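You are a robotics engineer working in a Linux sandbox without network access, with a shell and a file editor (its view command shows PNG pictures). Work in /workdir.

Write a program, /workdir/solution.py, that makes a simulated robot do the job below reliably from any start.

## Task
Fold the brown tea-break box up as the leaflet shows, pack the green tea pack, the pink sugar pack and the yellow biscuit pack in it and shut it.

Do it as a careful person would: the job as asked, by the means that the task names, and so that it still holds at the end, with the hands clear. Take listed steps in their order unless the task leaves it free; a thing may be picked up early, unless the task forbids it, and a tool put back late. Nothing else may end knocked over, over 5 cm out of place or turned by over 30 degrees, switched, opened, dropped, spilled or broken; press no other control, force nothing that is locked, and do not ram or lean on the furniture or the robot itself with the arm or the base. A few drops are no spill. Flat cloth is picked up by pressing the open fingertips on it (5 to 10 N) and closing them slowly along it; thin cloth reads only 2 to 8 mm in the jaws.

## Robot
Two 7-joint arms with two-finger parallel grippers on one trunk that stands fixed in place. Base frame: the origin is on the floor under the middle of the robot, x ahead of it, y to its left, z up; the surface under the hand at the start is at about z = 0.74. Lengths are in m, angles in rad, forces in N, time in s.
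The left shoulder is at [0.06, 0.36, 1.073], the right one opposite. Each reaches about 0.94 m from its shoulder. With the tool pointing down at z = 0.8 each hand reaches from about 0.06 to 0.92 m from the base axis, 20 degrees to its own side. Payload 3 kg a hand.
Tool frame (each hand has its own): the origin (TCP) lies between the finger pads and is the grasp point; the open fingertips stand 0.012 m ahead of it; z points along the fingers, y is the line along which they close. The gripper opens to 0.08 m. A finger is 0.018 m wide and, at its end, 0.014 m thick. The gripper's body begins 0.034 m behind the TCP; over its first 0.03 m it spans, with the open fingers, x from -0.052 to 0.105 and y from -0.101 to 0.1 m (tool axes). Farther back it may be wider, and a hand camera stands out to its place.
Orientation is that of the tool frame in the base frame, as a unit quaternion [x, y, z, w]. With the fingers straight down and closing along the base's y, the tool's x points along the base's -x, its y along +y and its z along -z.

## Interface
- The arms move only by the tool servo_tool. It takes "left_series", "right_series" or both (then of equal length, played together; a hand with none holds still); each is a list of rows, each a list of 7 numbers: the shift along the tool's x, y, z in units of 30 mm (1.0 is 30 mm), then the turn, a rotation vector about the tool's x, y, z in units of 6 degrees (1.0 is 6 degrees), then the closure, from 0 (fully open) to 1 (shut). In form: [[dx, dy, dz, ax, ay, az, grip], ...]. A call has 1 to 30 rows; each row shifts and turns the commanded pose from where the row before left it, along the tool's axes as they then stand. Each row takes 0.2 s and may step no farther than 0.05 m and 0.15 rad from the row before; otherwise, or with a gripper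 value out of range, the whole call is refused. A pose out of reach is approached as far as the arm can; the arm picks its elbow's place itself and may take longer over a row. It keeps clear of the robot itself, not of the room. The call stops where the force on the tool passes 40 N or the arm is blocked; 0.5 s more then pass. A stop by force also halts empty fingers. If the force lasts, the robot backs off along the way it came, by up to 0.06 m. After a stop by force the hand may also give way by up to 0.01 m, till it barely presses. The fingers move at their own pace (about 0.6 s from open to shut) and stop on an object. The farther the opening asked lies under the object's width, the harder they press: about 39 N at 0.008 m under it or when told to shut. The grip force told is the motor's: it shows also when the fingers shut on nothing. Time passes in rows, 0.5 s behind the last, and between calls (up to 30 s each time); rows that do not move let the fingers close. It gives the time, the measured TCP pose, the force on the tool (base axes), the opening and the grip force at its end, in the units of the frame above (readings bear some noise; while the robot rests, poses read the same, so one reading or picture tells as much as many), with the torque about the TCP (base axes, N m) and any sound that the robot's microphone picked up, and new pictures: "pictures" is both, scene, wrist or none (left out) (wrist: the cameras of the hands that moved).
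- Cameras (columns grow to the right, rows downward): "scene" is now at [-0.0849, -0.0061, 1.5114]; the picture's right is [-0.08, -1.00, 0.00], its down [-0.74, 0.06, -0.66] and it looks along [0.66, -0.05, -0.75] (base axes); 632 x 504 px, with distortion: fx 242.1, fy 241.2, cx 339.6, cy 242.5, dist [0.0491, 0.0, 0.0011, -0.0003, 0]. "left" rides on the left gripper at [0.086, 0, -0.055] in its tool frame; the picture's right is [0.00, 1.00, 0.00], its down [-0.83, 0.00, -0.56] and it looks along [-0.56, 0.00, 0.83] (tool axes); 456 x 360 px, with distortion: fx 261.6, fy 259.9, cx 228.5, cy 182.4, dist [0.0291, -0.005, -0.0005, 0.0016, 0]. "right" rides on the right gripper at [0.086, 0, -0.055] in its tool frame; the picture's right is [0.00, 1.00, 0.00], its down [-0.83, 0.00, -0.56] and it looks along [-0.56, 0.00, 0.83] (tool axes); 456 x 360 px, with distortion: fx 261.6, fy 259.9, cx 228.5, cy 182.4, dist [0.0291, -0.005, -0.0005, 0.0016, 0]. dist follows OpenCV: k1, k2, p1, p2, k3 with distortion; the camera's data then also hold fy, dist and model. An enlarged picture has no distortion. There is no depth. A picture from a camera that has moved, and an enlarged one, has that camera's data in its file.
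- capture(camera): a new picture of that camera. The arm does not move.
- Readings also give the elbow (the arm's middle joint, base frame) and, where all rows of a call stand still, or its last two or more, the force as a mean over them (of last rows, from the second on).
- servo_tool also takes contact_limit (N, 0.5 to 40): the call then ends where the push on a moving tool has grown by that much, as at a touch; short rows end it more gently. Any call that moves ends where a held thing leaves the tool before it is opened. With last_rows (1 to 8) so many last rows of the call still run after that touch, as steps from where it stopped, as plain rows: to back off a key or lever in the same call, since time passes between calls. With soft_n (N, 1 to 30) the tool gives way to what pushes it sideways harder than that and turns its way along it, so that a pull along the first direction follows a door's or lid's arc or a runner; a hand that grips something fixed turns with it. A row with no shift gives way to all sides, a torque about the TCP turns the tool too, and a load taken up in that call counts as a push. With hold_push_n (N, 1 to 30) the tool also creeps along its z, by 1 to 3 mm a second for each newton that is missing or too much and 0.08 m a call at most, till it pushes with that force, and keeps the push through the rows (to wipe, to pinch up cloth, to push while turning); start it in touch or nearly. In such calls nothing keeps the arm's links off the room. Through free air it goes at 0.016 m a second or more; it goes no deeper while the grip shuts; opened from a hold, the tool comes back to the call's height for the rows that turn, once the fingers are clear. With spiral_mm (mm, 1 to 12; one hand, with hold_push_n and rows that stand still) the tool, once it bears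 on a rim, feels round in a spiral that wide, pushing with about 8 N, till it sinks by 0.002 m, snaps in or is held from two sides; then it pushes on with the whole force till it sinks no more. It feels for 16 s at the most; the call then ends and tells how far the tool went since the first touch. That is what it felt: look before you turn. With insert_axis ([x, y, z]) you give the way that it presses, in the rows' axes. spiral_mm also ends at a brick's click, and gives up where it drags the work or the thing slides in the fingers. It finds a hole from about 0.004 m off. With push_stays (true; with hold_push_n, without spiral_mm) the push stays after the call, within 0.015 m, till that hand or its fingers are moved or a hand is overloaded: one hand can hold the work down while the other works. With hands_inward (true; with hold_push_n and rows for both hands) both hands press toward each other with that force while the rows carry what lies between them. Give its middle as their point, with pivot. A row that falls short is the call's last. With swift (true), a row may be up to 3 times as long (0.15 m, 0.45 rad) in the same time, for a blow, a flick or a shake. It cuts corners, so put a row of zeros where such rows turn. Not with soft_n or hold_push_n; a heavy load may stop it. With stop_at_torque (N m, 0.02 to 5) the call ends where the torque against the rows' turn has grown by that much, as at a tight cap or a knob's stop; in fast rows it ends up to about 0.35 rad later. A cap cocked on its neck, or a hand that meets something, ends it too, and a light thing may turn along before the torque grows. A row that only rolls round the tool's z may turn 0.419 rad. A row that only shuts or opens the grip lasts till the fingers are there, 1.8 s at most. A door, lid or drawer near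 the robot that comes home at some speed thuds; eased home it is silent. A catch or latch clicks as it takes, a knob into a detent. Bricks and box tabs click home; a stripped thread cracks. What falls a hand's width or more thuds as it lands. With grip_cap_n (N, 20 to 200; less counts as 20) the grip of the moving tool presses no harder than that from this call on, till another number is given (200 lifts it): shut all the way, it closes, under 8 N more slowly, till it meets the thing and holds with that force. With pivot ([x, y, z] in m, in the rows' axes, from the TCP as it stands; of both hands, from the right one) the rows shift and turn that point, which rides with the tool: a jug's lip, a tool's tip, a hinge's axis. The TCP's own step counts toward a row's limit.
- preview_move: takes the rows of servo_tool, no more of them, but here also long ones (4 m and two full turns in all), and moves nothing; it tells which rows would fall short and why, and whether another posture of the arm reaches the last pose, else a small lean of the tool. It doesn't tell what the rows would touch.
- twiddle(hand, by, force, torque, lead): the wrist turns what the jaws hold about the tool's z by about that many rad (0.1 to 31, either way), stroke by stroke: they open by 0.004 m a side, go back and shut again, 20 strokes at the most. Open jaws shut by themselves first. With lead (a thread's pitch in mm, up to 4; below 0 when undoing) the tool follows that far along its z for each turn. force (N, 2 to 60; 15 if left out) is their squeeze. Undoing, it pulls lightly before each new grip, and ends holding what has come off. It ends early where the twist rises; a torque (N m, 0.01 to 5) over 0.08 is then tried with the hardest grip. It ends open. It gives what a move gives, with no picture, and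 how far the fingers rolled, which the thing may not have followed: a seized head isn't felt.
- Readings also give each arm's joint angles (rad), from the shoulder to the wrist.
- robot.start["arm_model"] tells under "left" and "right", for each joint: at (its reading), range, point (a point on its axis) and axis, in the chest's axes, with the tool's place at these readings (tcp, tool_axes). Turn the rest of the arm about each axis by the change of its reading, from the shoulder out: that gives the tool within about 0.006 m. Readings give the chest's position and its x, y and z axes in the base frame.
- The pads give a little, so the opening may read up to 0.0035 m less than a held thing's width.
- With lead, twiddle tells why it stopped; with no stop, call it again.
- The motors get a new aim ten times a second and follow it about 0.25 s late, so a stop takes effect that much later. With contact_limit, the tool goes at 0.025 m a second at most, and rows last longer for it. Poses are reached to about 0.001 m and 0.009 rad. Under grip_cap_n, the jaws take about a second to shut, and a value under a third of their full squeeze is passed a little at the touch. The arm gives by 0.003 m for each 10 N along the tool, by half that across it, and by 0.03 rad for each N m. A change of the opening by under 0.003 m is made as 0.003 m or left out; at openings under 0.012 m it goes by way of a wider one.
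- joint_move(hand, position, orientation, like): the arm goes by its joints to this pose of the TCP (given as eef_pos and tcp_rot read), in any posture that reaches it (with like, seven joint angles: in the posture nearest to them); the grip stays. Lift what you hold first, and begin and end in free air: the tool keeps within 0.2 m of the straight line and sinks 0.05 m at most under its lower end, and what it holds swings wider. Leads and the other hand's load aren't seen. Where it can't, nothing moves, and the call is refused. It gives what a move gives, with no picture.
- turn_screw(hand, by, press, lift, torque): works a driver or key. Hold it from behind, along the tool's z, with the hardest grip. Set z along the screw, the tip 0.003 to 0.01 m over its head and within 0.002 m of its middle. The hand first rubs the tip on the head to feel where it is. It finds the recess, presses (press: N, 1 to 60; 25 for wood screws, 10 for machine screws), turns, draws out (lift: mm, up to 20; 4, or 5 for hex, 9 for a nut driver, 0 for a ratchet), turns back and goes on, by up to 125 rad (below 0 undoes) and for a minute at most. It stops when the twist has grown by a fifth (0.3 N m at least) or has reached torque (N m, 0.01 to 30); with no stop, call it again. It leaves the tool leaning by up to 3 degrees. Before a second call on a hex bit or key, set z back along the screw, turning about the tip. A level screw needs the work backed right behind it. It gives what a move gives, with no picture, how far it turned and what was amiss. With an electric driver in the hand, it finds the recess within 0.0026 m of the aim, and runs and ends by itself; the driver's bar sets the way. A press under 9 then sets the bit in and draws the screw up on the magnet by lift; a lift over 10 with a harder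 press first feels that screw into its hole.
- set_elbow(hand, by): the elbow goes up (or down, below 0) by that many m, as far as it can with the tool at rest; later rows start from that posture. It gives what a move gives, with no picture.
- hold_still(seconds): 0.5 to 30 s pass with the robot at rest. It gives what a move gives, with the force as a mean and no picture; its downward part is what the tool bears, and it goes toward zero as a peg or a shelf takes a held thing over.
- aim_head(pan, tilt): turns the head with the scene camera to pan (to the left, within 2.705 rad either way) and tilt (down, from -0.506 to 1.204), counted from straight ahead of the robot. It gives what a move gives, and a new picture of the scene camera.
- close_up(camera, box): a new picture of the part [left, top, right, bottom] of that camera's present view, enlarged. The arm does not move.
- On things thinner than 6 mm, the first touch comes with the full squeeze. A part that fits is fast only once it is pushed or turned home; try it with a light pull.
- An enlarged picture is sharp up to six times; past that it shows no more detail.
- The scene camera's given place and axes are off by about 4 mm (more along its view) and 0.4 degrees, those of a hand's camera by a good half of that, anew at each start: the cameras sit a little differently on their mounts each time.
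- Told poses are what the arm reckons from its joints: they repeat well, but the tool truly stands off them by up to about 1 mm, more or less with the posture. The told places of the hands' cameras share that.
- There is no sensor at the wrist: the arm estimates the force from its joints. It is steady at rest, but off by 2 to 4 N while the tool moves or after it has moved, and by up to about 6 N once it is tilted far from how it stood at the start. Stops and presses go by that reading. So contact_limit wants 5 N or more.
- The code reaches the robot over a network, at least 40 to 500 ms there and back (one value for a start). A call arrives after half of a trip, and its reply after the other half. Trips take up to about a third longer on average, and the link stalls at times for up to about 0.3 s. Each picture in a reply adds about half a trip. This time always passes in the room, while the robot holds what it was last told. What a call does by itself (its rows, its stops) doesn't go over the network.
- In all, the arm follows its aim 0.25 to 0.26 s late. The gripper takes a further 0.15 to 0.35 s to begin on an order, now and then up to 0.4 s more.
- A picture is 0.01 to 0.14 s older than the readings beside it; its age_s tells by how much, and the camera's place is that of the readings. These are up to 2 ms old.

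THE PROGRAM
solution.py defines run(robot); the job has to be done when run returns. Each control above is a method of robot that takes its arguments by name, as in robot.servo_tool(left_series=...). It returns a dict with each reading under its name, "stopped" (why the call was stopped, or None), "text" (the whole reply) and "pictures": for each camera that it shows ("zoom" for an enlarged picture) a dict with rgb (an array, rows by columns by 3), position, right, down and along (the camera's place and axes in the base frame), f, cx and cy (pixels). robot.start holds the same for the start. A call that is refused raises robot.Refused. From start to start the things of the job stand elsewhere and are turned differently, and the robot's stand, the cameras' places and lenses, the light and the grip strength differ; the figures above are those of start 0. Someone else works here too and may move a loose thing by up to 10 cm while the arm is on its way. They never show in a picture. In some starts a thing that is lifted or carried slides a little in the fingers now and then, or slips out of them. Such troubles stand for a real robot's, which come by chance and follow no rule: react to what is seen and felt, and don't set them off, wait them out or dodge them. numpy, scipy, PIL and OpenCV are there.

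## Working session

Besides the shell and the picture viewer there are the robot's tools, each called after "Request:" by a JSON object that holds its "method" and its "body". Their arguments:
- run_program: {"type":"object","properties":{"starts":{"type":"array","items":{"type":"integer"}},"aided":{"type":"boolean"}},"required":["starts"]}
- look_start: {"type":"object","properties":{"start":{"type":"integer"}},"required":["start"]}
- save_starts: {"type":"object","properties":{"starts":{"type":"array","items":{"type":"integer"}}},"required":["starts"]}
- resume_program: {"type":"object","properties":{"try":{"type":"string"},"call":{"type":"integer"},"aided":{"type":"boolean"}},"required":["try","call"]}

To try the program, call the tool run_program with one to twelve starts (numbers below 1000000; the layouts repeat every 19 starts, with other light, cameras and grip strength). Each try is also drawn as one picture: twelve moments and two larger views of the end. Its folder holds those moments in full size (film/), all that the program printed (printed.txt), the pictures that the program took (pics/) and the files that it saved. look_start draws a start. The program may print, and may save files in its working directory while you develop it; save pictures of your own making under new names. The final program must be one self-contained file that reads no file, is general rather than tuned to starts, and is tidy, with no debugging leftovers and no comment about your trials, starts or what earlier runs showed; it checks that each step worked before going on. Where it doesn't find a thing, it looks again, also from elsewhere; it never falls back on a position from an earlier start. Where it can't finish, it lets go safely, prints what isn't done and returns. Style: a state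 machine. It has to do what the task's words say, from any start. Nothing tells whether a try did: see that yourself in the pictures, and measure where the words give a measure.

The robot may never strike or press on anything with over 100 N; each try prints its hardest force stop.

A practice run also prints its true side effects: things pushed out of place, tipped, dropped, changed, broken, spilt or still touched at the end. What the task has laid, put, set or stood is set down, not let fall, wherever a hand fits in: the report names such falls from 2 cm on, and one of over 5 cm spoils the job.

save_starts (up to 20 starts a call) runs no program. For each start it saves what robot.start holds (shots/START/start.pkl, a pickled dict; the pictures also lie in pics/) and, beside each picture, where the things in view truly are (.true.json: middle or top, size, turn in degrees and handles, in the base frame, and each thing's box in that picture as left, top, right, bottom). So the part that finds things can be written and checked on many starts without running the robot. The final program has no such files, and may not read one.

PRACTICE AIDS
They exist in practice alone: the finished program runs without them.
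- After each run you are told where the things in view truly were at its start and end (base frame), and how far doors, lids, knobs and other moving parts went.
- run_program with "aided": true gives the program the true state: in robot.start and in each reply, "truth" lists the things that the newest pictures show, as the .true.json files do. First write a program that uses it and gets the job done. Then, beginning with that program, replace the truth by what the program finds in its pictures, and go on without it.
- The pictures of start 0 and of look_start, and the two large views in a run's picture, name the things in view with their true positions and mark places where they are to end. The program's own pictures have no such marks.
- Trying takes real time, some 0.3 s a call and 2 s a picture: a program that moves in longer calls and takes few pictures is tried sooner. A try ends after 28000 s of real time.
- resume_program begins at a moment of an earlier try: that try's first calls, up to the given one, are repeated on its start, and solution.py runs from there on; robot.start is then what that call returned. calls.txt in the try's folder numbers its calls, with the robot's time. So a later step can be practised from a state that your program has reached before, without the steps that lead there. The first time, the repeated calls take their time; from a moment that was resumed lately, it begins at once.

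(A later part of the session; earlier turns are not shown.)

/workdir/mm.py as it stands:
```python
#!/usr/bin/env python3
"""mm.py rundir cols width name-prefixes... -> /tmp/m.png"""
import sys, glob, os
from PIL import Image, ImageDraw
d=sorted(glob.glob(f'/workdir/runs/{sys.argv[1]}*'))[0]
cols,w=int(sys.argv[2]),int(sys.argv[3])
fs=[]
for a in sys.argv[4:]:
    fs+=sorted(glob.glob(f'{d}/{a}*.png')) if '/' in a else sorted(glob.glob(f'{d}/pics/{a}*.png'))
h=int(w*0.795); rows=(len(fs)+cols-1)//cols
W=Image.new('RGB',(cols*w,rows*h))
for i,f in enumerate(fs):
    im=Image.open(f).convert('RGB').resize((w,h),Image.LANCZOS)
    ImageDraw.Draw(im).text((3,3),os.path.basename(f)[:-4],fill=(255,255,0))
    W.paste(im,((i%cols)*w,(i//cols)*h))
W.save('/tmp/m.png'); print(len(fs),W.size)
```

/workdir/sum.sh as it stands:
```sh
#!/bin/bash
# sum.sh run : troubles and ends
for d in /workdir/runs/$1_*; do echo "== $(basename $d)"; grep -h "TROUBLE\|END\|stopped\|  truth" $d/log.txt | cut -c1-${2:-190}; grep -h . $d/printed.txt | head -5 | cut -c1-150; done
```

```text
truly, at the end (base frame, m): brown tea-break box middle [0.524, -0.001, 0.741], turned -91.0 degrees; thumb nut middle [0.575, 0.52, 0.747], turned -90.0 degrees; cup sign middle [0.666, 0.515, 0.795], turned -90.0 degrees; thumb nut middle [0.575, 0.6, 0.747], turned -90.0 degrees; brown tea-break box right wall top middle [0.522, -0.101, 0.804], turned to 93.8 degrees (shut 90.0, open 0.0); brown tea-break box left wall top middle [0.527, 0.1, 0.805], turned to 83.5 degrees (shut 90.0, open 0.0); brown tea-break box left front ear middle [0.494, 0.1, 0.772], turned to 89.5 degrees (shut 90.0, open 0.0); brown tea-break box right front ear middle [0.489, -0.1, 0.772], turned to 89.5 degrees (shut 90.0, open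 0.0); brown tea-break box right outer wall middle [0.522, -0.104, 0.773], turned to 89.6 degrees (shut 90.0, open 0.0); brown tea-break box left outer wall middle [0.527, 0.103, 0.773], turned to 89.6 degrees (shut 90.0, open 0.0); brown tea-break box right inner wall middle [0.522, -0.097, 0.773], turned to 85.5 degrees (shut 90.0, open 0.0); brown tea-break box right lid wing middle [0.523, -0.093, 0.779], turned to 89.0 degrees (shut 90.0, open 0.0); brown tea-break box left inner wall middle [0.527, 0.096, 0.774], turned to 95.8 degrees (shut 90.0, open 0.0); brown tea-break box left lid wing middle [0.528, 0.092, 0.779], turned to 89.1 degrees (shut 90.0, open 0.0); strainer middle [0.665, 0.615, 0.752], turned -90.0 degrees; brown tea-break box lid middle [0.525, -0.001, 0.802], turned to 91.4 degrees (shut 90.0, open 0.0)
truly, parts that move: brown tea-break box left front ear turns from 90 (shut) to 0 (open) degrees: -0 at the start, -0 to 154.5 on the way, 89.5 at the end; brown tea-break box left outer wall turns from 90 (shut) to 0 (open) degrees: -0 at the start, -1.1 to 90.4 on the way, 89.6 at the end; brown tea-break box left wall top turns from 90 (shut) to 0 (open) degrees: -0 at the start, -0.6 to 96.6 on the way, 83.5 at the end; brown tea-break box left inner wall turns from 90 (shut) to 0 (open) degrees: 0 at the start, -0.2 to 108.6 on the way, 95.8 at the end; brown tea-break box left back ear turns from 90 (shut) to 0 (open) degrees: 0 at the start, -72.5 to 140.4 on the way, 89.5 at the end; brown tea-break box front wall turns from 90 (shut) to 0 (open) degrees: 0 at the start, 0 to 119.8 on the way, 89.4 at the end; brown tea-break box right lid wing turns from 90 (shut) to 0 (open) degrees: 0 at the start, 0 to 138.9 on the way, 89 at the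 end; brown tea-break box tuck flap turns from 90 (shut) to 0 (open) degrees: -0 at the start, -0.9 to 118 on the way, 88.2 at the end

start 55: the program ran to its end; ended at 744 s after 438 calls; force stops 1, the hardest at 40 N; side effects: none; picture: runs/094_start55/film.png
truly, at the start (base frame, m): brown tea-break box middle [0.382, 0.026, 0.741], turned -92.0 degrees; green tea pack middle [0.502, 0.293, 0.749], turned -153.0 degrees; brown tea-break box inside top [0.386, 0.026, 0.743], turned -92.0 degrees; pink sugar pack middle [0.486, -0.276, 0.748], turned -145.0 degrees; yellow biscuit pack middle [0.618, -0.251, 0.749], turned -9.0 degrees; brown tea-break box left lid wing middle [0.566, 0.135, 0.741], turned to 0.0 degrees (shut 90.0, open 0.0); brown tea-break box left back ear middle [0.475, 0.149, 0.741], turned to 0.0 degrees (shut 90.0, open 0.0); cup sign middle [0.566, 0.515, 0.795], turned -90.0 degrees; drain funnel middle [0.665, 0.515, 0.778], turned -90.0 degrees; brown tea-break box tuck flap middle [0.646, 0.017, 0.741], turned to -0.0 degrees (shut 90.0, open 0.0); brown tea-break box left inner wall middle [0.389, 0.23, 0.741], turned to 0.0 degrees (shut 90.0, open 0.0); brown tea-break box lid middle [0.561, 0.02, 0.741], turned to -0.0 degrees (shut 90.0, open 0.0); brown tea-break box left wall top middle [0.388, 0.196, 0.741], turned to 0.0 degrees (shut 90.0, open 0.0); box leaflet middle [0.817, -0.066, 0.873], turned -91.0 degrees; brown tea-break box right lid wing middle [0.558, -0.096, 0.741], turned to 0.0 degrees (shut 90.0, open 0.0); brown tea-break box left outer wall middle [0.386, 0.161, 0.741], turned to -0.0 degrees (shut 90.0, open 0.0)
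truly, at the end (base frame, m): brown tea-break box middle [0.504, 0.001, 0.741], turned -90.0 degrees; cup sign middle [0.566, 0.515, 0.795], turned -90.0 degrees; thumb nut middle [0.475, 0.52, 0.747], turned -90.0 degrees; thumb nut middle [0.475, 0.6, 0.747], turned -90.0 degrees; drain funnel middle [0.665, 0.515, 0.778], turned -90.0 degrees; strainer middle [0.565, 0.615, 0.752], turned -90.0 degrees; brown tea-break box left wall top middle [0.504, 0.101, 0.805], turned to 87.5 degrees (shut 90.0, open 0.0); brown tea-break box right wall top middle [0.504, -0.099, 0.805], turned to 83.2 degrees (shut 90.0, open 0.0); drain bottle middle [0.665, 0.615, 0.8], turned -90.0 degrees; brown tea-break box left front ear middle [0.471, 0.101, 0.772], turned to 89.5 degrees (shut 90.0, open 0.0); brown tea-break box left outer wall middle [0.504, 0.104, 0.773], turned to 89.6 degrees (shut 90.0, open 0.0); brown tea-break box right outer wall middle [0.504, -0.103, 0.773], turned to 89.6 degrees (shut 90.0, open 0.0); brown tea-break box right front ear middle [0.47, -0.099, 0.772], turned to 89.5 degrees (shut 90.0, open 0.0); brown tea-break box left inner wall middle [0.504, 0.097, 0.774], turned to 91.8 degrees (shut 90.0, open 0.0); brown tea-break box left lid wing middle [0.505, 0.093, 0.779], turned to 89.1 degrees (shut 90.0, open 0.0); brown tea-break box right inner wall middle [0.504, -0.096, 0.774], turned to 96.1 degrees (shut 90.0, open 0.0)
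truly, parts that move: brown tea-break box left lid wing turns from 90 (shut) to 0 (open) degrees: 0 at the start, 0 to 139.2 on the way, 89.1 at the end; brown tea-break box left back ear turns from 90 (shut) to 0 (open) degrees: 0 at the start, -74.5 to 141.8 on the way, 89.5 at the end; brown tea-break box tuck flap turns from 90 (shut) to 0 (open) degrees: -0 at the start, -0.5 to 119.6 on the way, 88.3 at the end; brown tea-break box left inner wall turns from 90 (shut) to 0 (open) degrees: 0 at the start, 0 to 110.6 on the way, 91.8 at the end; brown tea-break box lid turns from 90 (shut) to 0 (open) degrees: -0 at the start, -26.3 to 91.3 on the way, 91.3 at the end; brown tea-break box left wall top turns from 90 (shut) to 0 (open) degrees: 0 at the start, -0.7 to 96.9 on the way, 87.5 at the end; brown tea-break box right lid wing turns from 90 (shut) to 0 (open) degrees: 0 at the start, 0 to 140.6 on the way, 89.1 at the end; brown tea-break box left outer wall turns from 90 (shut) to 0 (open) degrees: -0 at the start, -1.4 to 90.4 on the way, 89.6 at the end
```

```bash
cd /workdir; ./sum.sh 094
```

```text
== 094_start39
   [406] stopped stopped in row 3 (right hand): the held thing left the tool; the commanded pose is now the measured one
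[421] t=724 END DONE real 1429 (elbow -0.35, Fmax 19)
== 094_start40
   [418] stopped stopped in row 2 (right hand): the held thing left the tool; the commanded pose is now the measured one
[433] t=788 END DONE real 1501 (elbow -0.35, Fmax 20)
== 094_start41
  [17] TROUBLE Moved the green pack was moved @ step:1746 clear_table:1451 pick:1342
    truth (419,-130,-73,0)
  [26] TROUBLE Moved the green pack was moved @ step:1746 clear_table:1451 pick:1342
    truth (419,-130,-73,0)
  [35] TROUBLE Moved the green pack was moved @ step:1746 clear_table:1451 pick:1342
    truth (419,-130,-73,0)
  [44] TROUBLE Moved the green pack was moved @ step:1746 clear_table:1451 pick:1342
    truth (419,-130,-73,0)
  [53] TROUBLE Moved the green pack was moved @ step:1746 clear_table:1451 pick:1342
    truth (419,-130,-73,0)
[56] t=92 END CLEAR_TABLE real 133 (elbow -0.34, Fmax 3)
== 094_start42
   [92] stopped stopped in row 4 (right hand): the arm was blocked (forearm on something outside); the commanded pose is now t
   [427] stopped stopped in row 13 (right hand): the force on the tool passed its limit at 46 N (the readings are from after th
  [427] TROUBLE Stopped stopped in row 13 (right hand): the force on the tool passed its limit at 46 N (the readings are from after the stop); the commanded pose is now the m @ step:1746 shu
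    truth F=90 B=91 L=19 K=129 lO=90 lT=85 lI=94 lBe=90 lFe=90 lw=77 rO=90 rT=84 rI=95 rBe=90 rFe=90 rw=81 (509,2,-92,0)
   [453] stopped stopped in row 12 (right hand): the force on the tool passed its limit at 42 N (the readings are from after th
  [453] TROUBLE Stopped stopped in row 12 (right hand): the force on the tool passed its limit at 42 N (the readings are from after the stop); the commanded pose is now the m @ step:1746 shu
    truth F=90 B=91 L=19 K=134 lO=90 lT=95 lI=85 lBe=90 lFe=90 lw=76 rO=90 rT=84 rI=95 rBe=90 rFe=90 rw=81 (478,4,-95,0)
   [479] stopped stopped in row 13 (right hand): the force on the tool passed its limit at 47 N (the readings are from after th
  [479] TROUBLE Stopped stopped in row 13 (right hand): the force on the tool passed its limit at 47 N (the readings are from after the stop); the commanded pose is now the m @ step:1746 shu
    truth F=91 B=91 L=19 K=136 lO=90 lT=95 lI=85 lBe=90 lFe=90 lw=76 rO=90 rT=84 rI=95 rBe=90 rFe=90 rw=80 (452,6,-96,0)
[482] t=832 END SHUT real 1713 (elbow -0.35, Fmax 18)
== 094_start43
   [404] stopped stopped in row 17 (right hand): the held thing left the tool; the commanded pose is now the measured one
   [408] stopped stopped in row 3 (right hand): the held thing left the tool; the commanded pose is now the measured one
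[423] t=773 END DONE real 1581 (elbow -0.35, Fmax 22)
== 094_start48
   [263] stopped stopped in row 2 (right hand): the held thing left the tool; the commanded pose is now the measured one
  [263] TROUBLE Slipped the yellow pack slipped out of the fingers @ step:1746 pack:1627 pick:1350 carry:1367
    truth F=90 B=89 lO=90 lT=84 lI=96 lBe=90 lFe=90 rO=90 rT=83 rI=96 rBe=90 rFe=90 rw=4 (530,2,-90,0)
[409] t=876 END DONE real 1644 (elbow -0.35, Fmax 21)
== 094_start49
  [310] TROUBLE Moved the green pack was moved @ step:1746 pack:1627 pick:1342
    truth F=90 B=89 lO=90 lT=84 lI=95 lBe=90 lFe=90 rO=90 rT=80 rI=99 rBe=90 rFe=90 (531,1,-90,0)
[435] t=839 END DONE real 1624 (elbow -0.35, Fmax 19)
== 094_start50
   [233] stopped stopped in row 7 (right hand): the held thing left the tool; the commanded pose is now the measured one
  [276] TROUBLE Moved the yellow pack was moved @ step:1746 pack:1627 pick:1342
    truth F=90 B=89 lO=90 lT=80 lI=99 lBe=90 lFe=90 rO=90 rT=81 rI=98 rBe=90 rFe=90 (507,0,-90,0)
   [405] stopped stopped in row 3 (right hand): the held thing left the tool; the commanded pose is now the measured one
[420] t=835 END DONE real 1617 (elbow -0.35, Fmax 21)
== 094_start51
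[408] t=894 END DONE real 1750 (elbow -0.35, Fmax 18)
== 094_start52
   [407] stopped stopped in row 3 (right hand): the held thing left the tool; the commanded pose is now the measured one
[422] t=767 END DONE real 1470 (elbow -0.35, Fmax 21)
== 094_start54
[440] t=821 END DONE real 1617 (elbow -0.35, Fmax 17)
== 094_start55
   [423] stopped stopped in row 3 (right hand): the held thing left the tool; the commanded pose is now the measured one
[438] t=744 END DONE real 1465 (elbow -0.35, Fmax 22)
```

```bash
cd /workdir; cat runs/094_start41/log.txt | cut -c1-220; ls runs/094_start41/pics | tail -30 | tr '\n' ' '; tail -12 runs/094_start41/moves.txt | cut -c1-200; grep -n "def find_pack" -A48 parts/b_sight.py
```

```text
[0] t=0 SURVEY (elbow 0.00, Fmax 0)
  far 776.0 z 740.0 [ 2.2  0.5 -1.   0.2  0.3  0.1] [ 1.1  1.4  1.9 -0.1  0.2 -0.2] [-0.1 -2.1 -0.3  0.  -0.   0.2] p(540,-446)(2,1) y(376,-448)(2,1) g(448,199)(4,3)
[14] t=28 CLEAR_TABLE (elbow -0.35, Fmax 3)
  [17] TROUBLE Moved the green pack was moved @ step:1746 clear_table:1451 pick:1342
    truth (419,-130,-73,0)
[23] t=44 CLEAR_TABLE (elbow -0.34, Fmax 4)
  [26] TROUBLE Moved the green pack was moved @ step:1746 clear_table:1451 pick:1342
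    truth (419,-130,-73,0)
[32] t=57 CLEAR_TABLE (elbow -0.34, Fmax 3)
  [35] TROUBLE Moved the green pack was moved @ step:1746 clear_table:1451 pick:1342
    truth (419,-130,-73,0)
[41] t=72 CLEAR_TABLE (elbow -0.34, Fmax 3)
  [44] TROUBLE Moved the green pack was moved @ step:1746 clear_table:1451 pick:1342
    truth (419,-130,-73,0)
[50] t=87 CLEAR_TABLE (elbow -0.34, Fmax 3)
  [53] TROUBLE Moved the green pack was moved @ step:1746 clear_table:1451 pick:1342
    truth (419,-130,-73,0)
[56] t=92 END CLEAR_TABLE real 133 (elbow -0.34, Fmax 3)
042_zoom.json 042_zoom.png 045_left.json 045_left.png 046_zoom.json 046_zoom.png 047_left.json 047_left.png 048_right.json 048_right.png 053_zoom.json 053_zoom.png 056_left.json 056_left.png 057_zoom.json 057_zoom.png 059_left.json 059_left.png 060_right.json 060_right.png 065_zoom.json 065_zoom.png 068_left.json 068_left.png 069_zoom.json 069_zoom.png 070_left.json 070_left.png 071_right.json 071_right.png    [21] Llet_go:1393 l(-308.2,110.8,154.7) F(-3,3,0) g80.0 j2.7,0.2,0.6,0.3 e0.31
   [22] Llet_go:1394>park:1133 l(-308.2,110.8,154.8) F(-4,3,0) g80.0 j2.7,0.2,0.6,0.3 e0.31
   [25] Lclear_table:1451>pick:1339 l(-321.7,47.6,65.3) F(-2,1,1) g80.0 j2.8,-0.3,0.2,0.7 e0.34
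   [30] Llet_go:1393 l(-321.8,47.9,154.6) F(-1,-1,-0) g80.0 j2.8,0.4,0.6,0.2 e0.29
   [31] Llet_go:1394>park:1133 l(-308.5,92.5,155.0) F(-2,-2,1) g80.0 j2.7,0.3,0.6,0.2 e0.30
   [34] Lclear_table:1451>pick:1339 l(-321.0,47.2,65.0) F(-0,-0,1) g80.0 j2.8,-0.3,0.2,0.7 e0.34
   [39] Llet_go:1393 l(-320.7,47.6,155.2) F(-1,1,-1) g80.0 j2.8,0.4,0.6,0.2 e0.29
   [40] Llet_go:1394>park:1133 l(-308.0,92.3,154.8) F(-2,-2,0) g80.0 j2.7,0.3,0.6,0.2 e0.30
   [43] Lclear_table:1451>pick:1339 l(-321.8,47.1,64.7) F(-1,-2,1) g80.0 j2.8,-0.3,0.2,0.7 e0.34
   [48] Llet_go:1393 l(-321.6,47.4,154.6) F(-0,-0,1) g80.0 j2.8,0.4,0.6,0.2 e0.29
   [49] Llet_go:1394>park:1133 l(-308.2,92.0,154.9) F(-2,-2,1) g80.0 j2.7,0.3,0.6,0.2 e0.30
   [52] Lclear_table:1451>pick:1339 l(-320.5,47.6,64.5) F(-1,-0,2) g80.0 j2.8,-0.4,0.2,0.8 e0.34
216:def find_pack(view, name, z, near=(600, 0), radius=620):
217-    """The place of a pack that lies flat at height z and is wholly in view, or None."""
218-    step, top, eye = 1.5, z + PACKS[name][2], view.eye()
219-    xs, ys = (np.arange(middle - radius, middle + radius, step) for middle in near[:2])
220-    mask = np.uint8(view.from_above(view.colours[name], xs, ys, top) > 0.5)
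221-    mask = cv2.morphologyEx(cv2.morphologyEx(mask, cv2.MORPH_CLOSE, np.ones((5, 5))),
222-                            cv2.MORPH_OPEN, np.ones((2, 2)))
223-    ways = vec(*((cos(a), sin(a)) for a in range(0, 360, 12))).T
224-
225-    def misses(values, extents):
226-        x, y, yaw, margin = values
227-        rays = pack_corners(name, Place(x, y, yaw, z)) - eye
228-        corners = eye + rays * (top - eye[2]) / rays[:, 2:]
229-        return np.append((corners[:, :2] @ ways).max(axis=0) + margin - extents, margin)
230-
231-    fits = []
232-    for contour in cv2.findContours(mask, cv2.RETR_EXTERNAL, cv2.CHAIN_APPROX_SIMPLE)[0]:
233-        points = contour[:, 0, ::-1] * step + (xs[0], ys[0])
234-        if 0.6 < cv2.contourArea(cv2.convexHull(contour)) * step ** 2 / PACKS[name][:2].prod() < 2.2:
235-            fits += [least_squares(misses, (*points.mean(axis=0), yaw, 0), args=((points @ ways).max(axis=0),))
236-                     for yaw in (0, 60, 120)]
237-    best = min(fits, key=lambda fit: fit.cost, default=None)
238-    if best is None:
239-        return None
240-    place = Place(*best.x[:3], z)
241-    tolerance = 1.5 + 0.7 * np.linalg.norm(place.origin - eye) / view.picture["f"]
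242-    return place if max(np.sqrt(np.mean(best.fun ** 2)), abs(best.x[3]) / 1.5) < tolerance else None
243-
244-
245-def pack_in_hand(view, name, tool):
246-    """Where a gripped pack's middle is along the tool's x and z, and how it is pitched."""
247-    patches = cv2.morphologyEx(np.uint8(view.colours[name]), cv2.MORPH_OPEN, np.ones((3, 3)))
248-    contours = cv2.findContours(patches, cv2.RETR_EXTERNAL, cv2.CHAIN_APPROX_NONE)[0]
249-    pixels = max(contours, key=cv2.contourArea, default=np.zeros((1, 1, 2)))[:, 0]
250-    ways = vec(*((sin(a), -cos(a)) for a in (*range(-96, 97, 8), -100, 100))).T
251-    edges = vec(*product(np.linspace(-0.1, 0.5, 60), (-0.5, 0.5), (-0.5, 0.5))) * PACKS[name]
252-
253-    def misses(values):
254-        x, z, pitch = values
255-        model = view.project(tool.pos + (edges @ turn(EY, pitch).T + (x, 0, z)) @ tool.rot.T)[0]
256-        sideways = pixels[:, 0].min() + pixels[:, 0].max() - model[:, 0].min() - model[:, 0].max()
257-        model = model[model[:, 1] <= max(view.height, model[:, 1].min())] + (sideways / 2, 0)
258-        return (model @ ways).max(axis=0) - (pixels @ ways).max(axis=0)
259-
260-    return least_squares(misses, (-8, 10, 1)).x
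261-
262-
263-def pack_in_box(view, name, box):
264-    """Whether a pack lies in the box."""
```

```bash
cd /workdir; sed -n '/WINGS/,$p' runs/094_start42/log.txt | cut -c1-200 | head -40; grep "^   \[4[12][0-9]\]" runs/094_start42/moves.txt | cut -c1-170; echo; grep "shut" runs/094_start43/moves.txt | cut -c1-170; ls runs/094_start42/pics | tail -24 | tr '\n' ' '
```

```text
[346] t=586 WINGS (elbow -0.34, Fmax 1)
  [347] look 1540/1680 d0.8,0.2,0.1 (533,-0,-90) err(0.8,-0.2,-0.7) F=91/90 B=90 p(-62,3,11)/-0/0 y(-14,8,12)/-0/0 g(46,6,12)/1/0
  [350] look 1392/1484 d0.3,0.2,0.1 (531,-0,-90) err(-1.4,-0.2,-0.8) F=89/90 B=90/89 K=3/0 p(-62,3,11)/-0/0 y(-14,8,12)/-0/0 g(46,6,12)/1/0
  [361] look 1484/1688 d0.3,0.2,0.1 (531,1,-90) err(1.1,-0.3,-0.5) F=91/91 B=90/89 p(-62,4,11)/-1/0 y(-15,10,12)/0/0 g(45,6,12)/0/0
  [376] look 1528/1660 d0.2,0.2,0.1 (532,1,-91) err(-0.1,-0.0,-0.6) F=90/90 B=91/91 K=22 lw=78/78 p(-62,3,12)/1/0 y(-14,10,12)/1/0 g(46,7,12)/1/0
[376] t=640 WINGS (elbow -0.27, Fmax 15)
  [382] look 1556/1628 d0.9,0.3,0.1 (530,-1,-90) err(0.5,-0.7,-0.3) F=90/90 B=91 K=23 lw=78/78 p(-60,1,11)/0/0 y(-12,8,12)/0/0 g(47,5,12)/0/0
  [385] look 1356/1456 d0.2,0.2,0.1 (531,-1,-90) err(0.6,-0.7,-0.3) F=90/90 B=91/91 K=23 lw=78/78 p(-62,3,11)/0/0 y(-14,9,12)/0/0 g(45,6,12)/0/0
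  [396] look 1428/1516 d0.2,0.2,0.1 (530,-0,-90) err(-0.3,-0.3,-0.1) F=90/90 B=91/90 K=23 lw=78/78 p(-62,3,11)/0/0 y(-14,9,12)/0/0 g(46,6,12)/0/0
  [405] look 1364/1480 d0.2,0.2,0.1 (531,0,-90) err(-0.1,0.1,0.2) F=90/90 B=91/90 L=-3/-1 K=23 lw=78/78 rw=81 p(-62,3,12)/-0/0 y(-14,10,12)/-0/0 g(46,7,12)/-0/0
[405] t=691 WINGS (elbow -0.35, Fmax 18)
[405] t=691 SHUT (elbow 0.00, Fmax 0)
  [411] look 1508/1600 d1.0,0.3,0.1 (530,0,-90) err(0.1,-0.7,-0.0) F=90/90 B=92 L=-3 K=24 lw=78/78 rw=82/81 p(-62,1,11)/0/0 y(-15,8,12)/0/0 g(45,5,12)/0/0
  [414] look 1448/1568 d0.7,0.3,0.1 (529,0,-90) err(-0.5,-0.6,-0.0) F=89/90 B=92/90 L=-4/-1 K=24/22 lw=78/78 rw=82 p(-62,2,11)/0/0 y(-15,9,12)/0/0 g(45,6,12)/0/0
   [427] stopped stopped in row 13 (right hand): the force on the tool passed its limit at 46 N (the readings are from after th
  [427] TROUBLE Stopped stopped in row 13 (right hand): the force on the tool passed its limit at 46 N (the readings are from after the stop); the commanded pose is now the m @ step:1746 shut:1727
    truth F=90 B=91 L=19 K=129 lO=90 lT=85 lI=94 lBe=90 lFe=90 lw=77 rO=90 rT=84 rI=95 rBe=90 rFe=90 rw=81 (509,2,-92,0)
[436] t=749 SHUT (elbow -0.35, Fmax 20)
  [437] look 748/1556 d1.8,0.3,0.3 (506,1,-94) err(-0.3,-0.3,0.0) b=11/0 F=90/90 B=93 K=24 lw=78/77 rw=82/81 p(-63,-16,11)/-0/0 y(-14,-13,12)/1/0 g(46,-20,12)/1/0
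  [438] look 1396/1664 d1.1,0.3,0.1 (505,1,-94) err(-0.6,0.1,-0.0) F=89/90 B=92 K=24 lw=78/77 rw=82/81 p(-63,-16,11)/0/0 y(-14,-13,12)/1/0 g(46,-20,12)/1/0
  [441] look 1376/1560 d0.7,0.4,0.1 (505,1,-94) err(-1.4,0.2,-0.0) F=89/90 B=93/91 L=1/5 K=24/60 lw=78/77 rw=81 p(-62,4,11)/0/0 y(-14,11,12)/1/0 g(47,7,12)/1/0
   [453] stopped stopped in row 12 (right hand): the force on the tool passed its limit at 42 N (the readings are from after th
  [453] TROUBLE Stopped stopped in row 12 (right hand): the force on the tool passed its limit at 42 N (the readings are from after the stop); the commanded pose is now the m @ step:1746 shut:1727
    truth F=90 B=91 L=19 K=134 lO=90 lT=95 lI=85 lBe=90 lFe=90 lw=76 rO=90 rT=84 rI=95 rBe=90 rFe=90 rw=81 (478,4,-95,0)
[462] t=796 SHUT (elbow -0.35, Fmax 20)
  [463] look 796/1544 d1.8,0.3,0.3 (482,3,-94) err(2.1,-0.1,-0.4) b=9/0 F=89/91 B=93 K=24 lw=77/76 rw=81/81 p(-64,-20,11)/0/0 y(-14,-13,12)/0/0 g(47,-18,12)/0/0
  [464] look 1740/1792 d1.0,0.3,0.1 (480,4,-94) err(-0.0,0.5,-0.5) F=90/91 B=92 K=43 lw=78/76 rw=81/81 p(-64,-20,11)/0/0 y(-14,-13,12)/0/0 g(47,-18,12)/0/0
  [467] look 1484/1528 d0.7,0.4,0.1 (478,3,-95) err(-1.6,0.4,-0.6) F=89/90 B=92/90 L=1/5 K=44/90 lw=78/76 rw=81 p(-63,4,11)/1/0 y(-13,12,12)/1/0 g(47,7,12)/1/0
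   [479] stopped stopped in row 13 (right hand): the force on the tool passed its limit at 47 N (the readings are from after th
  [479] TROUBLE Stopped stopped in row 13 (right hand): the force on the tool passed its limit at 47 N (the readings are from after the stop); the commanded pose is now the m @ step:1746 shut:1727
    truth F=91 B=91 L=19 K=136 lO=90 lT=95 lI=85 lBe=90 lFe=90 lw=76 rO=90 rT=84 rI=95 rBe=90 rFe=90 rw=80 (452,6,-96,0)
[482] t=832 END SHUT real 1713 (elbow -0.35, Fmax 18)
   [412] Lshut:1713 l(-55.2,-75.0,94.6) F(0,-1,2) g59.7 j2.4,-0.9,0.4,1.3 e0.33
   [415] Lshut:1715>pin:1145 l(-55.7,-60.5,77.1) F(1,0,1) g59.7 j2.4,-0.9,0.4,1.4 e0.33
   [416] Lshut:1715>pin:1146 l(-55.8,-60.1,67.7) F(0,-0,0) g59.7 j2.4,-1.0,0.4,1.4 e0.33
   [417] Lshut:1715>pin:1148 l(-55.5,-58.9,64.4) F(-1,-4,16) g59.7 j2.4,-1.0,0.4,1.4 e0.33
   [418] Lshut:1715>pin:1153 l(-55.5,-58.8,64.3) F(-2,-5,19) g59.7 j2.4,-1.0,0.4,1.4 e0.33
   [419] Lshut:1716 r(56.0,52.0,214.2) F(1,0,-1) g79.8 j2.1,0.4,0.7,-1.4 e-0.30
   [420] Lshut:1717 r(56.3,89.1,140.4) F(1,-1,6) g79.8 j2.0,0.4,0.6,-1.5 e-0.29
   [422] Lshut:1719 r(56.9,21.7,228.8) F(0,2,0) g79.8 j2.2,0.4,0.7,-1.4 e-0.31
   [423] Lshut:1720 r(35.0,64.9,199.9) F(0,-1,-0) g73.7 j1.2,0.2,1.8,-1.1 e-0.25
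   [424] Lshut:1721 r(35.4,17.6,132.7) F(-0,2,1) g60.0 j1.6,0.2,1.3,-1.1 e-0.26
   [425] Lshut:1724 l(-55.8,-60.3,68.7) F(0,-1,1) g59.7 j2.4,-1.0,0.4,1.4 e0.33
   [426] Lshut:1725 l(-250.0,-69.9,125.6) F(1,-1,1) g59.7 j2.8,-0.0,0.2,0.3 e0.32
   [427] Lshut:1727 r(32.3,-2.4,126.2) F(-1,-1,7) g59.7 j2.2,-0.0,0.6,-0.9 e-0.26

   [387] Lshut:1699>release_front:1241 l(-30.4,-59.8,36.0) F(1,1,0) g2.6 j2.3,-0.1,0.3,-0.8 e0.25
   [388] Lshut:1699>release_front:1246 l(-215.9,-115.4,114.0) F(2,1,0) g79.5 j2.8,0.8,0.4,-1.9 e0.33
   [389] Lshut:1700>park:1133 l(-221.7,-110.5,126.9) F(1,0,-1) g79.5 j2.8,0.1,0.4,-1.3 e0.33 r(219.6,-59.1,127.8) F(-0,0,-1) g79.8 j2.6,-0.0,0.5,-1.3 e-0.33
   [393] Lshut:1713 l(-55.3,-75.4,94.8) F(-1,0,-1) g59.5 j2.4,-0.9,0.5,1.4 e0.34
   [396] Lshut:1715>pin:1145 l(-55.4,-60.5,76.5) F(1,0,2) g59.5 j2.4,-1.0,0.5,1.4 e0.33
   [397] Lshut:1715>pin:1146 l(-55.9,-59.5,67.3) F(0,1,1) g59.5 j2.4,-1.0,0.4,1.4 e0.33
   [398] Lshut:1715>pin:1148 l(-56.1,-59.2,64.2) F(-4,-3,21) g59.4 j2.4,-1.0,0.4,1.4 e0.33
   [399] Lshut:1716 r(55.8,51.9,213.5) F(-1,-0,0) g79.8 j2.1,0.4,0.7,-1.4 e-0.30
   [400] Lshut:1717 r(56.9,90.0,140.4) F(3,-3,4) g79.8 j2.0,0.4,0.6,-1.5 e-0.29
   [402] Lshut:1719 r(56.3,22.0,228.1) F(1,-1,-1) g79.8 j2.2,0.4,0.7,-1.4 e-0.31
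   [403] Lshut:1720 r(34.1,64.7,199.5) F(1,0,-1) g73.9 j1.1,0.2,1.8,-1.1 e-0.25
   [404] Lshut:1721 r(35.2,18.2,133.0) F(1,1,-0) g59.5 j1.6,0.2,1.3,-1.1 e-0.26
   [405] Lshut:1724 l(-55.7,-59.1,74.5) F(2,1,-1) g59.5 j2.4,-1.0,0.4,1.4 e0.33
   [406] Lshut:1725 l(-249.5,-68.5,132.4) F(1,1,1) g59.5 j2.8,0.1,0.2,0.3 e0.32
   [407] Lshut:1727 r(34.5,-16.0,89.3) F(3,-0,6) g59.8 j2.3,-0.3,0.3,-0.7 e-0.24
   [408] Lshut:1729 r(34.3,-18.3,83.4) F(0,-3,5) g59.5 j2.3,-0.5,0.2,-0.5 e-0.23
   [409] Lshut:1729 r(34.5,-33.0,75.7) F(0,1,4) g75.5 j2.2,-0.0,0.7,-1.0 e-0.26
   [410] Lshut:1732 r(34.7,-33.1,71.2) F(0,-2,7) g75.4 j2.1,-0.0,0.7,-1.0 e-0.26
   [412] Lshut:1734 r(34.9,-32.9,83.5) F(0,1,-3) g78.2 j2.1,0.0,0.7,-1.0 e-0.26
   [413] Lshut:1735 r(34.5,-33.2,163.7) F(2,-2,-2) g78.2 j2.1,0.0,0.9,-1.0 e-0.28
   [414] Lshut:1736>park:1133 l(-249.1,-70.9,135.6) F(-0,1,1) g59.5 j2.7,0.1,0.5,0.2 e0.32 r(219.8,-33.3,163.4) F(-1,0,-2) g78.2 j2.5,0.0,0.6,-1.3 e-0.33
   [417] Lshut:1737 l(-214.8,-20.4,135.4) F(1,1,0) g79.5 j2.5,1.0,0.7,-2.3 e0.35 r(214.4,-19.4,135.2) F(-1,-1,1) g78.2 j2.5,1.0,0.7,-2.3 e-0.34
   [421] Lshut:1740>park:1133 l(-221.3,-19.7,133.0) F(-0,1,1) g79.5 j2.5,-0.0,0.5,-1.2 e0.33 r(222.3,-11.7,132.9) F(0,0,1) g78.2 j2.5,0.0,0.5,-1.3 e-0.32
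491_zoom.json 491_zoom.png 492_left.json 492_left.png 505_zoom.json 505_zoom.png 506_left.json 506_left.png 507_right.json 507_right.png 515_zoom.json 515_zoom.png 516_zoom.json 516_zoom.png 518_zoom.json 518_zoom.png 519_left.json 519_left.png 532_zoom.json 532_zoom.png 534_left.json 534_left.png 535_right.json 535_right.png 
```

```bash
cd /workdir; ./mm.py 094_start41 4 400 053_ 056_ 057_ 059_; cp /tmp/m.png /tmp/m41.png; ./mm.py 094_start42 3 520 505_ 506_ 507_ 532_ 534_ 535_; ls runs/094_start42/pics | tail -40 | grep png | tr '\n' ' '
```

```text
4 (1600, 318)
6 (1560, 826)
460_zoom.png 462_zoom.png 463_left.png 478_zoom.png 479_left.png 480_right.png 488_zoom.png 489_zoom.png 491_zoom.png 492_left.png 505_zoom.png 506_left.png 507_right.png 515_zoom.png 516_zoom.png 518_zoom.png 519_left.png 532_zoom.png 534_left.png 535_right.png 
```

View /tmp/m41.png

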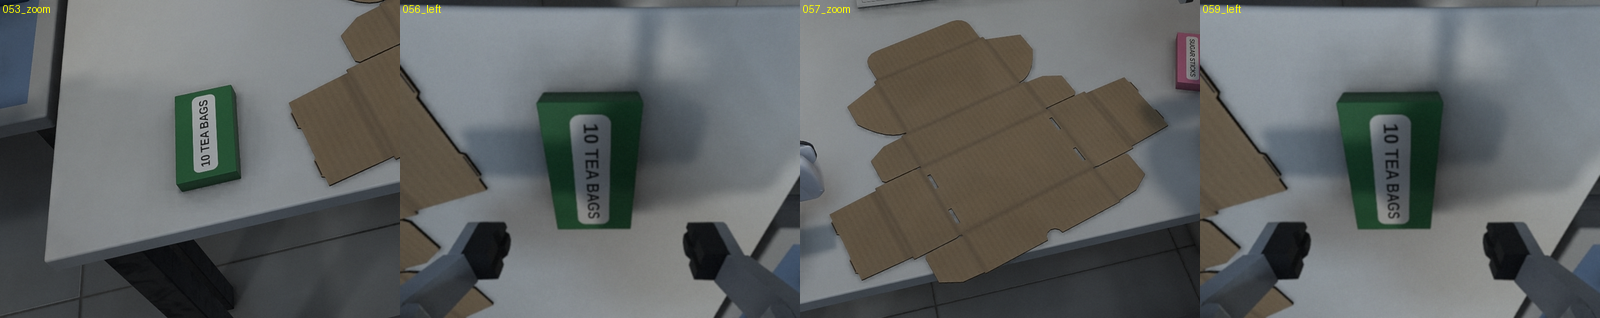

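View /tmp/m.png

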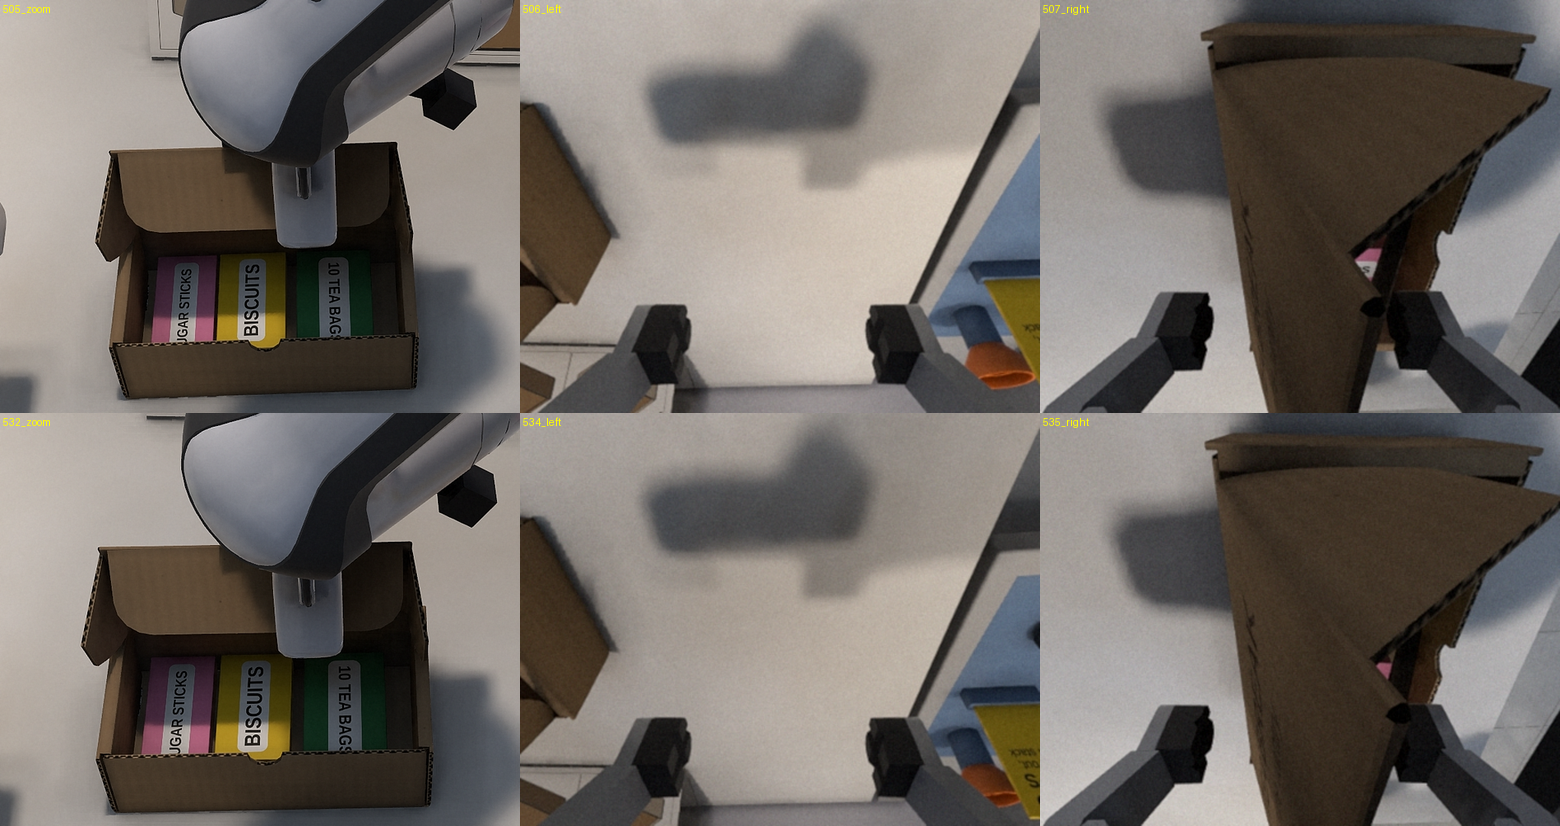

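```bash
cd /workdir; for d in runs/090_* runs/094_*; do echo -n "$(basename $d | cut -c1-3,10-) "; sed -n '/SHUT/,$p' $d/log.txt | grep -m1 look | grep -o "[lr]w=[0-9/]*" | tr '\n' ' '; grep "wings:16\(8[0-9]\|7[0-9]\)" $d/moves.txt | grep " g\(1[0-9]\|2[0-9]\)\." | awk '{print $3,$4,$5}' | tr '\n' ' '; echo; done; grep -n "def at_wing" -A8 parts/d_poses.py; grep -n "wing" parts/a_base.py
```

```text
09019 lw=85/84 rw=81/80 
09020 lw=83/82 rw=83/82 
09022 lw=84/83 rw=83/82 
09025 lw=83/82 rw=83/82 
09026 lw=84/83 rw=84/83 
09027 lw=83/83 rw=84/82 
09028 lw=83/82 rw=81/80 
09030 lw=84/83 rw=82/81 
09031 lw=78/78 rw=84/83 
09033 
09034 lw=84/83 rw=81/80 
09037 lw=81/80 rw=85/84 
09439 lw=84/83 rw=84/83 l(-78.3,52.0,128.8) F(0,-2,1) g19.0 l(-179.7,17.1,243.9) F(1,-1,0) g29.7 r(77.9,52.3,128.8) F(0,-1,4) g19.3 
09440 lw=82/82 rw=86/85 l(-78.6,51.1,128.5) F(2,0,1) g19.3 l(-180.9,16.2,244.0) F(2,-2,1) g29.6 r(77.2,50.9,128.6) F(-1,-1,1) g18.5 
09441 
09442 lw=78/78 rw=82/81 l(-79.4,53.6,129.5) F(-1,-3,1) g19.7 l(-181.3,18.4,243.7) F(1,-1,-0) g29.6 r(78.1,52.2,129.1) F(1,1,1) g17.4 
09443 lw=83/82 rw=84/83 l(-78.2,52.0,129.3) F(0,-1,2) g18.9 l(-180.5,16.5,243.9) F(1,0,1) g29.6 r(77.9,51.2,129.5) F(-0,-0,0) g19.0 
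09448 lw=84/83 rw=83/83 l(-77.6,51.4,129.4) F(-0,-3,1) g20.1 l(-180.6,16.8,243.4) F(2,-0,2) g29.8 r(77.8,52.2,128.5) F(1,1,-2) g20.1 
09449 lw=83/82 rw=83/83 l(-79.1,53.4,127.9) F(-0,-1,-2) g19.8 l(-179.4,16.6,244.6) F(3,-1,-2) g29.7 r(78.4,52.5,129.5) F(-0,-2,-3) g19.5 
09450 lw=82/82 rw=85/84 l(-78.5,52.2,129.4) F(-2,-1,2) g20.2 l(-181.5,17.7,244.0) F(0,0,0) g29.4 r(77.5,51.0,129.9) F(2,-1,-1) g19.2 
09451 lw=84/84 rw=84/83 l(-77.6,51.0,128.2) F(-4,1,1) g18.6 l(-179.9,15.2,242.2) F(2,-0,1) g29.6 r(78.3,51.9,128.1) F(2,-4,-1) g18.8 
09452 lw=83/82 rw=83/83 l(-78.7,51.6,128.5) F(-0,-1,0) g19.2 l(-181.1,16.6,242.4) F(4,0,-2) g29.6 r(77.9,52.6,128.3) F(-0,0,1) g19.6 
09454 lw=84/84 rw=79/78 l(-77.2,51.7,131.2) F(-3,-3,-2) g19.8 l(-181.1,16.7,244.9) F(-1,-0,-2) g29.8 r(77.5,51.0,129.7) F(2,0,1) g20.1 
09455 lw=82/82 rw=83/83 l(-78.1,51.5,129.0) F(-3,-0,2) g19.6 l(-181.3,16.3,242.8) F(-1,-1,2) g29.6 r(77.6,50.1,130.4) F(0,2,-1) g19.6 
124:def at_wing(box, side, x, y, gap, z=136):
125-    """The hand from the side, closing along Y; the point is the inner corner of the front pad."""
126-    return box.pose((side * x, y, z), leaning(side * EX, 52), side * EX, gap, (-9, side * gap / 2, 12))
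127-
128-
129-def on_lid(angle, reach, out=CARD / 2):
130-    """Y and Z of a point on the outside of the lid, which stands an angle above shut."""
131-    return vec(59 - reach * cos(angle) + out * sin(angle), 64.5 + reach * sin(angle) + out * cos(angle))
132-
159:        ("wing", "lid", 92, [(92, 124.5), (103.5, 127.5), (115.5, 135), (131, 151), (146, 172.7),
```

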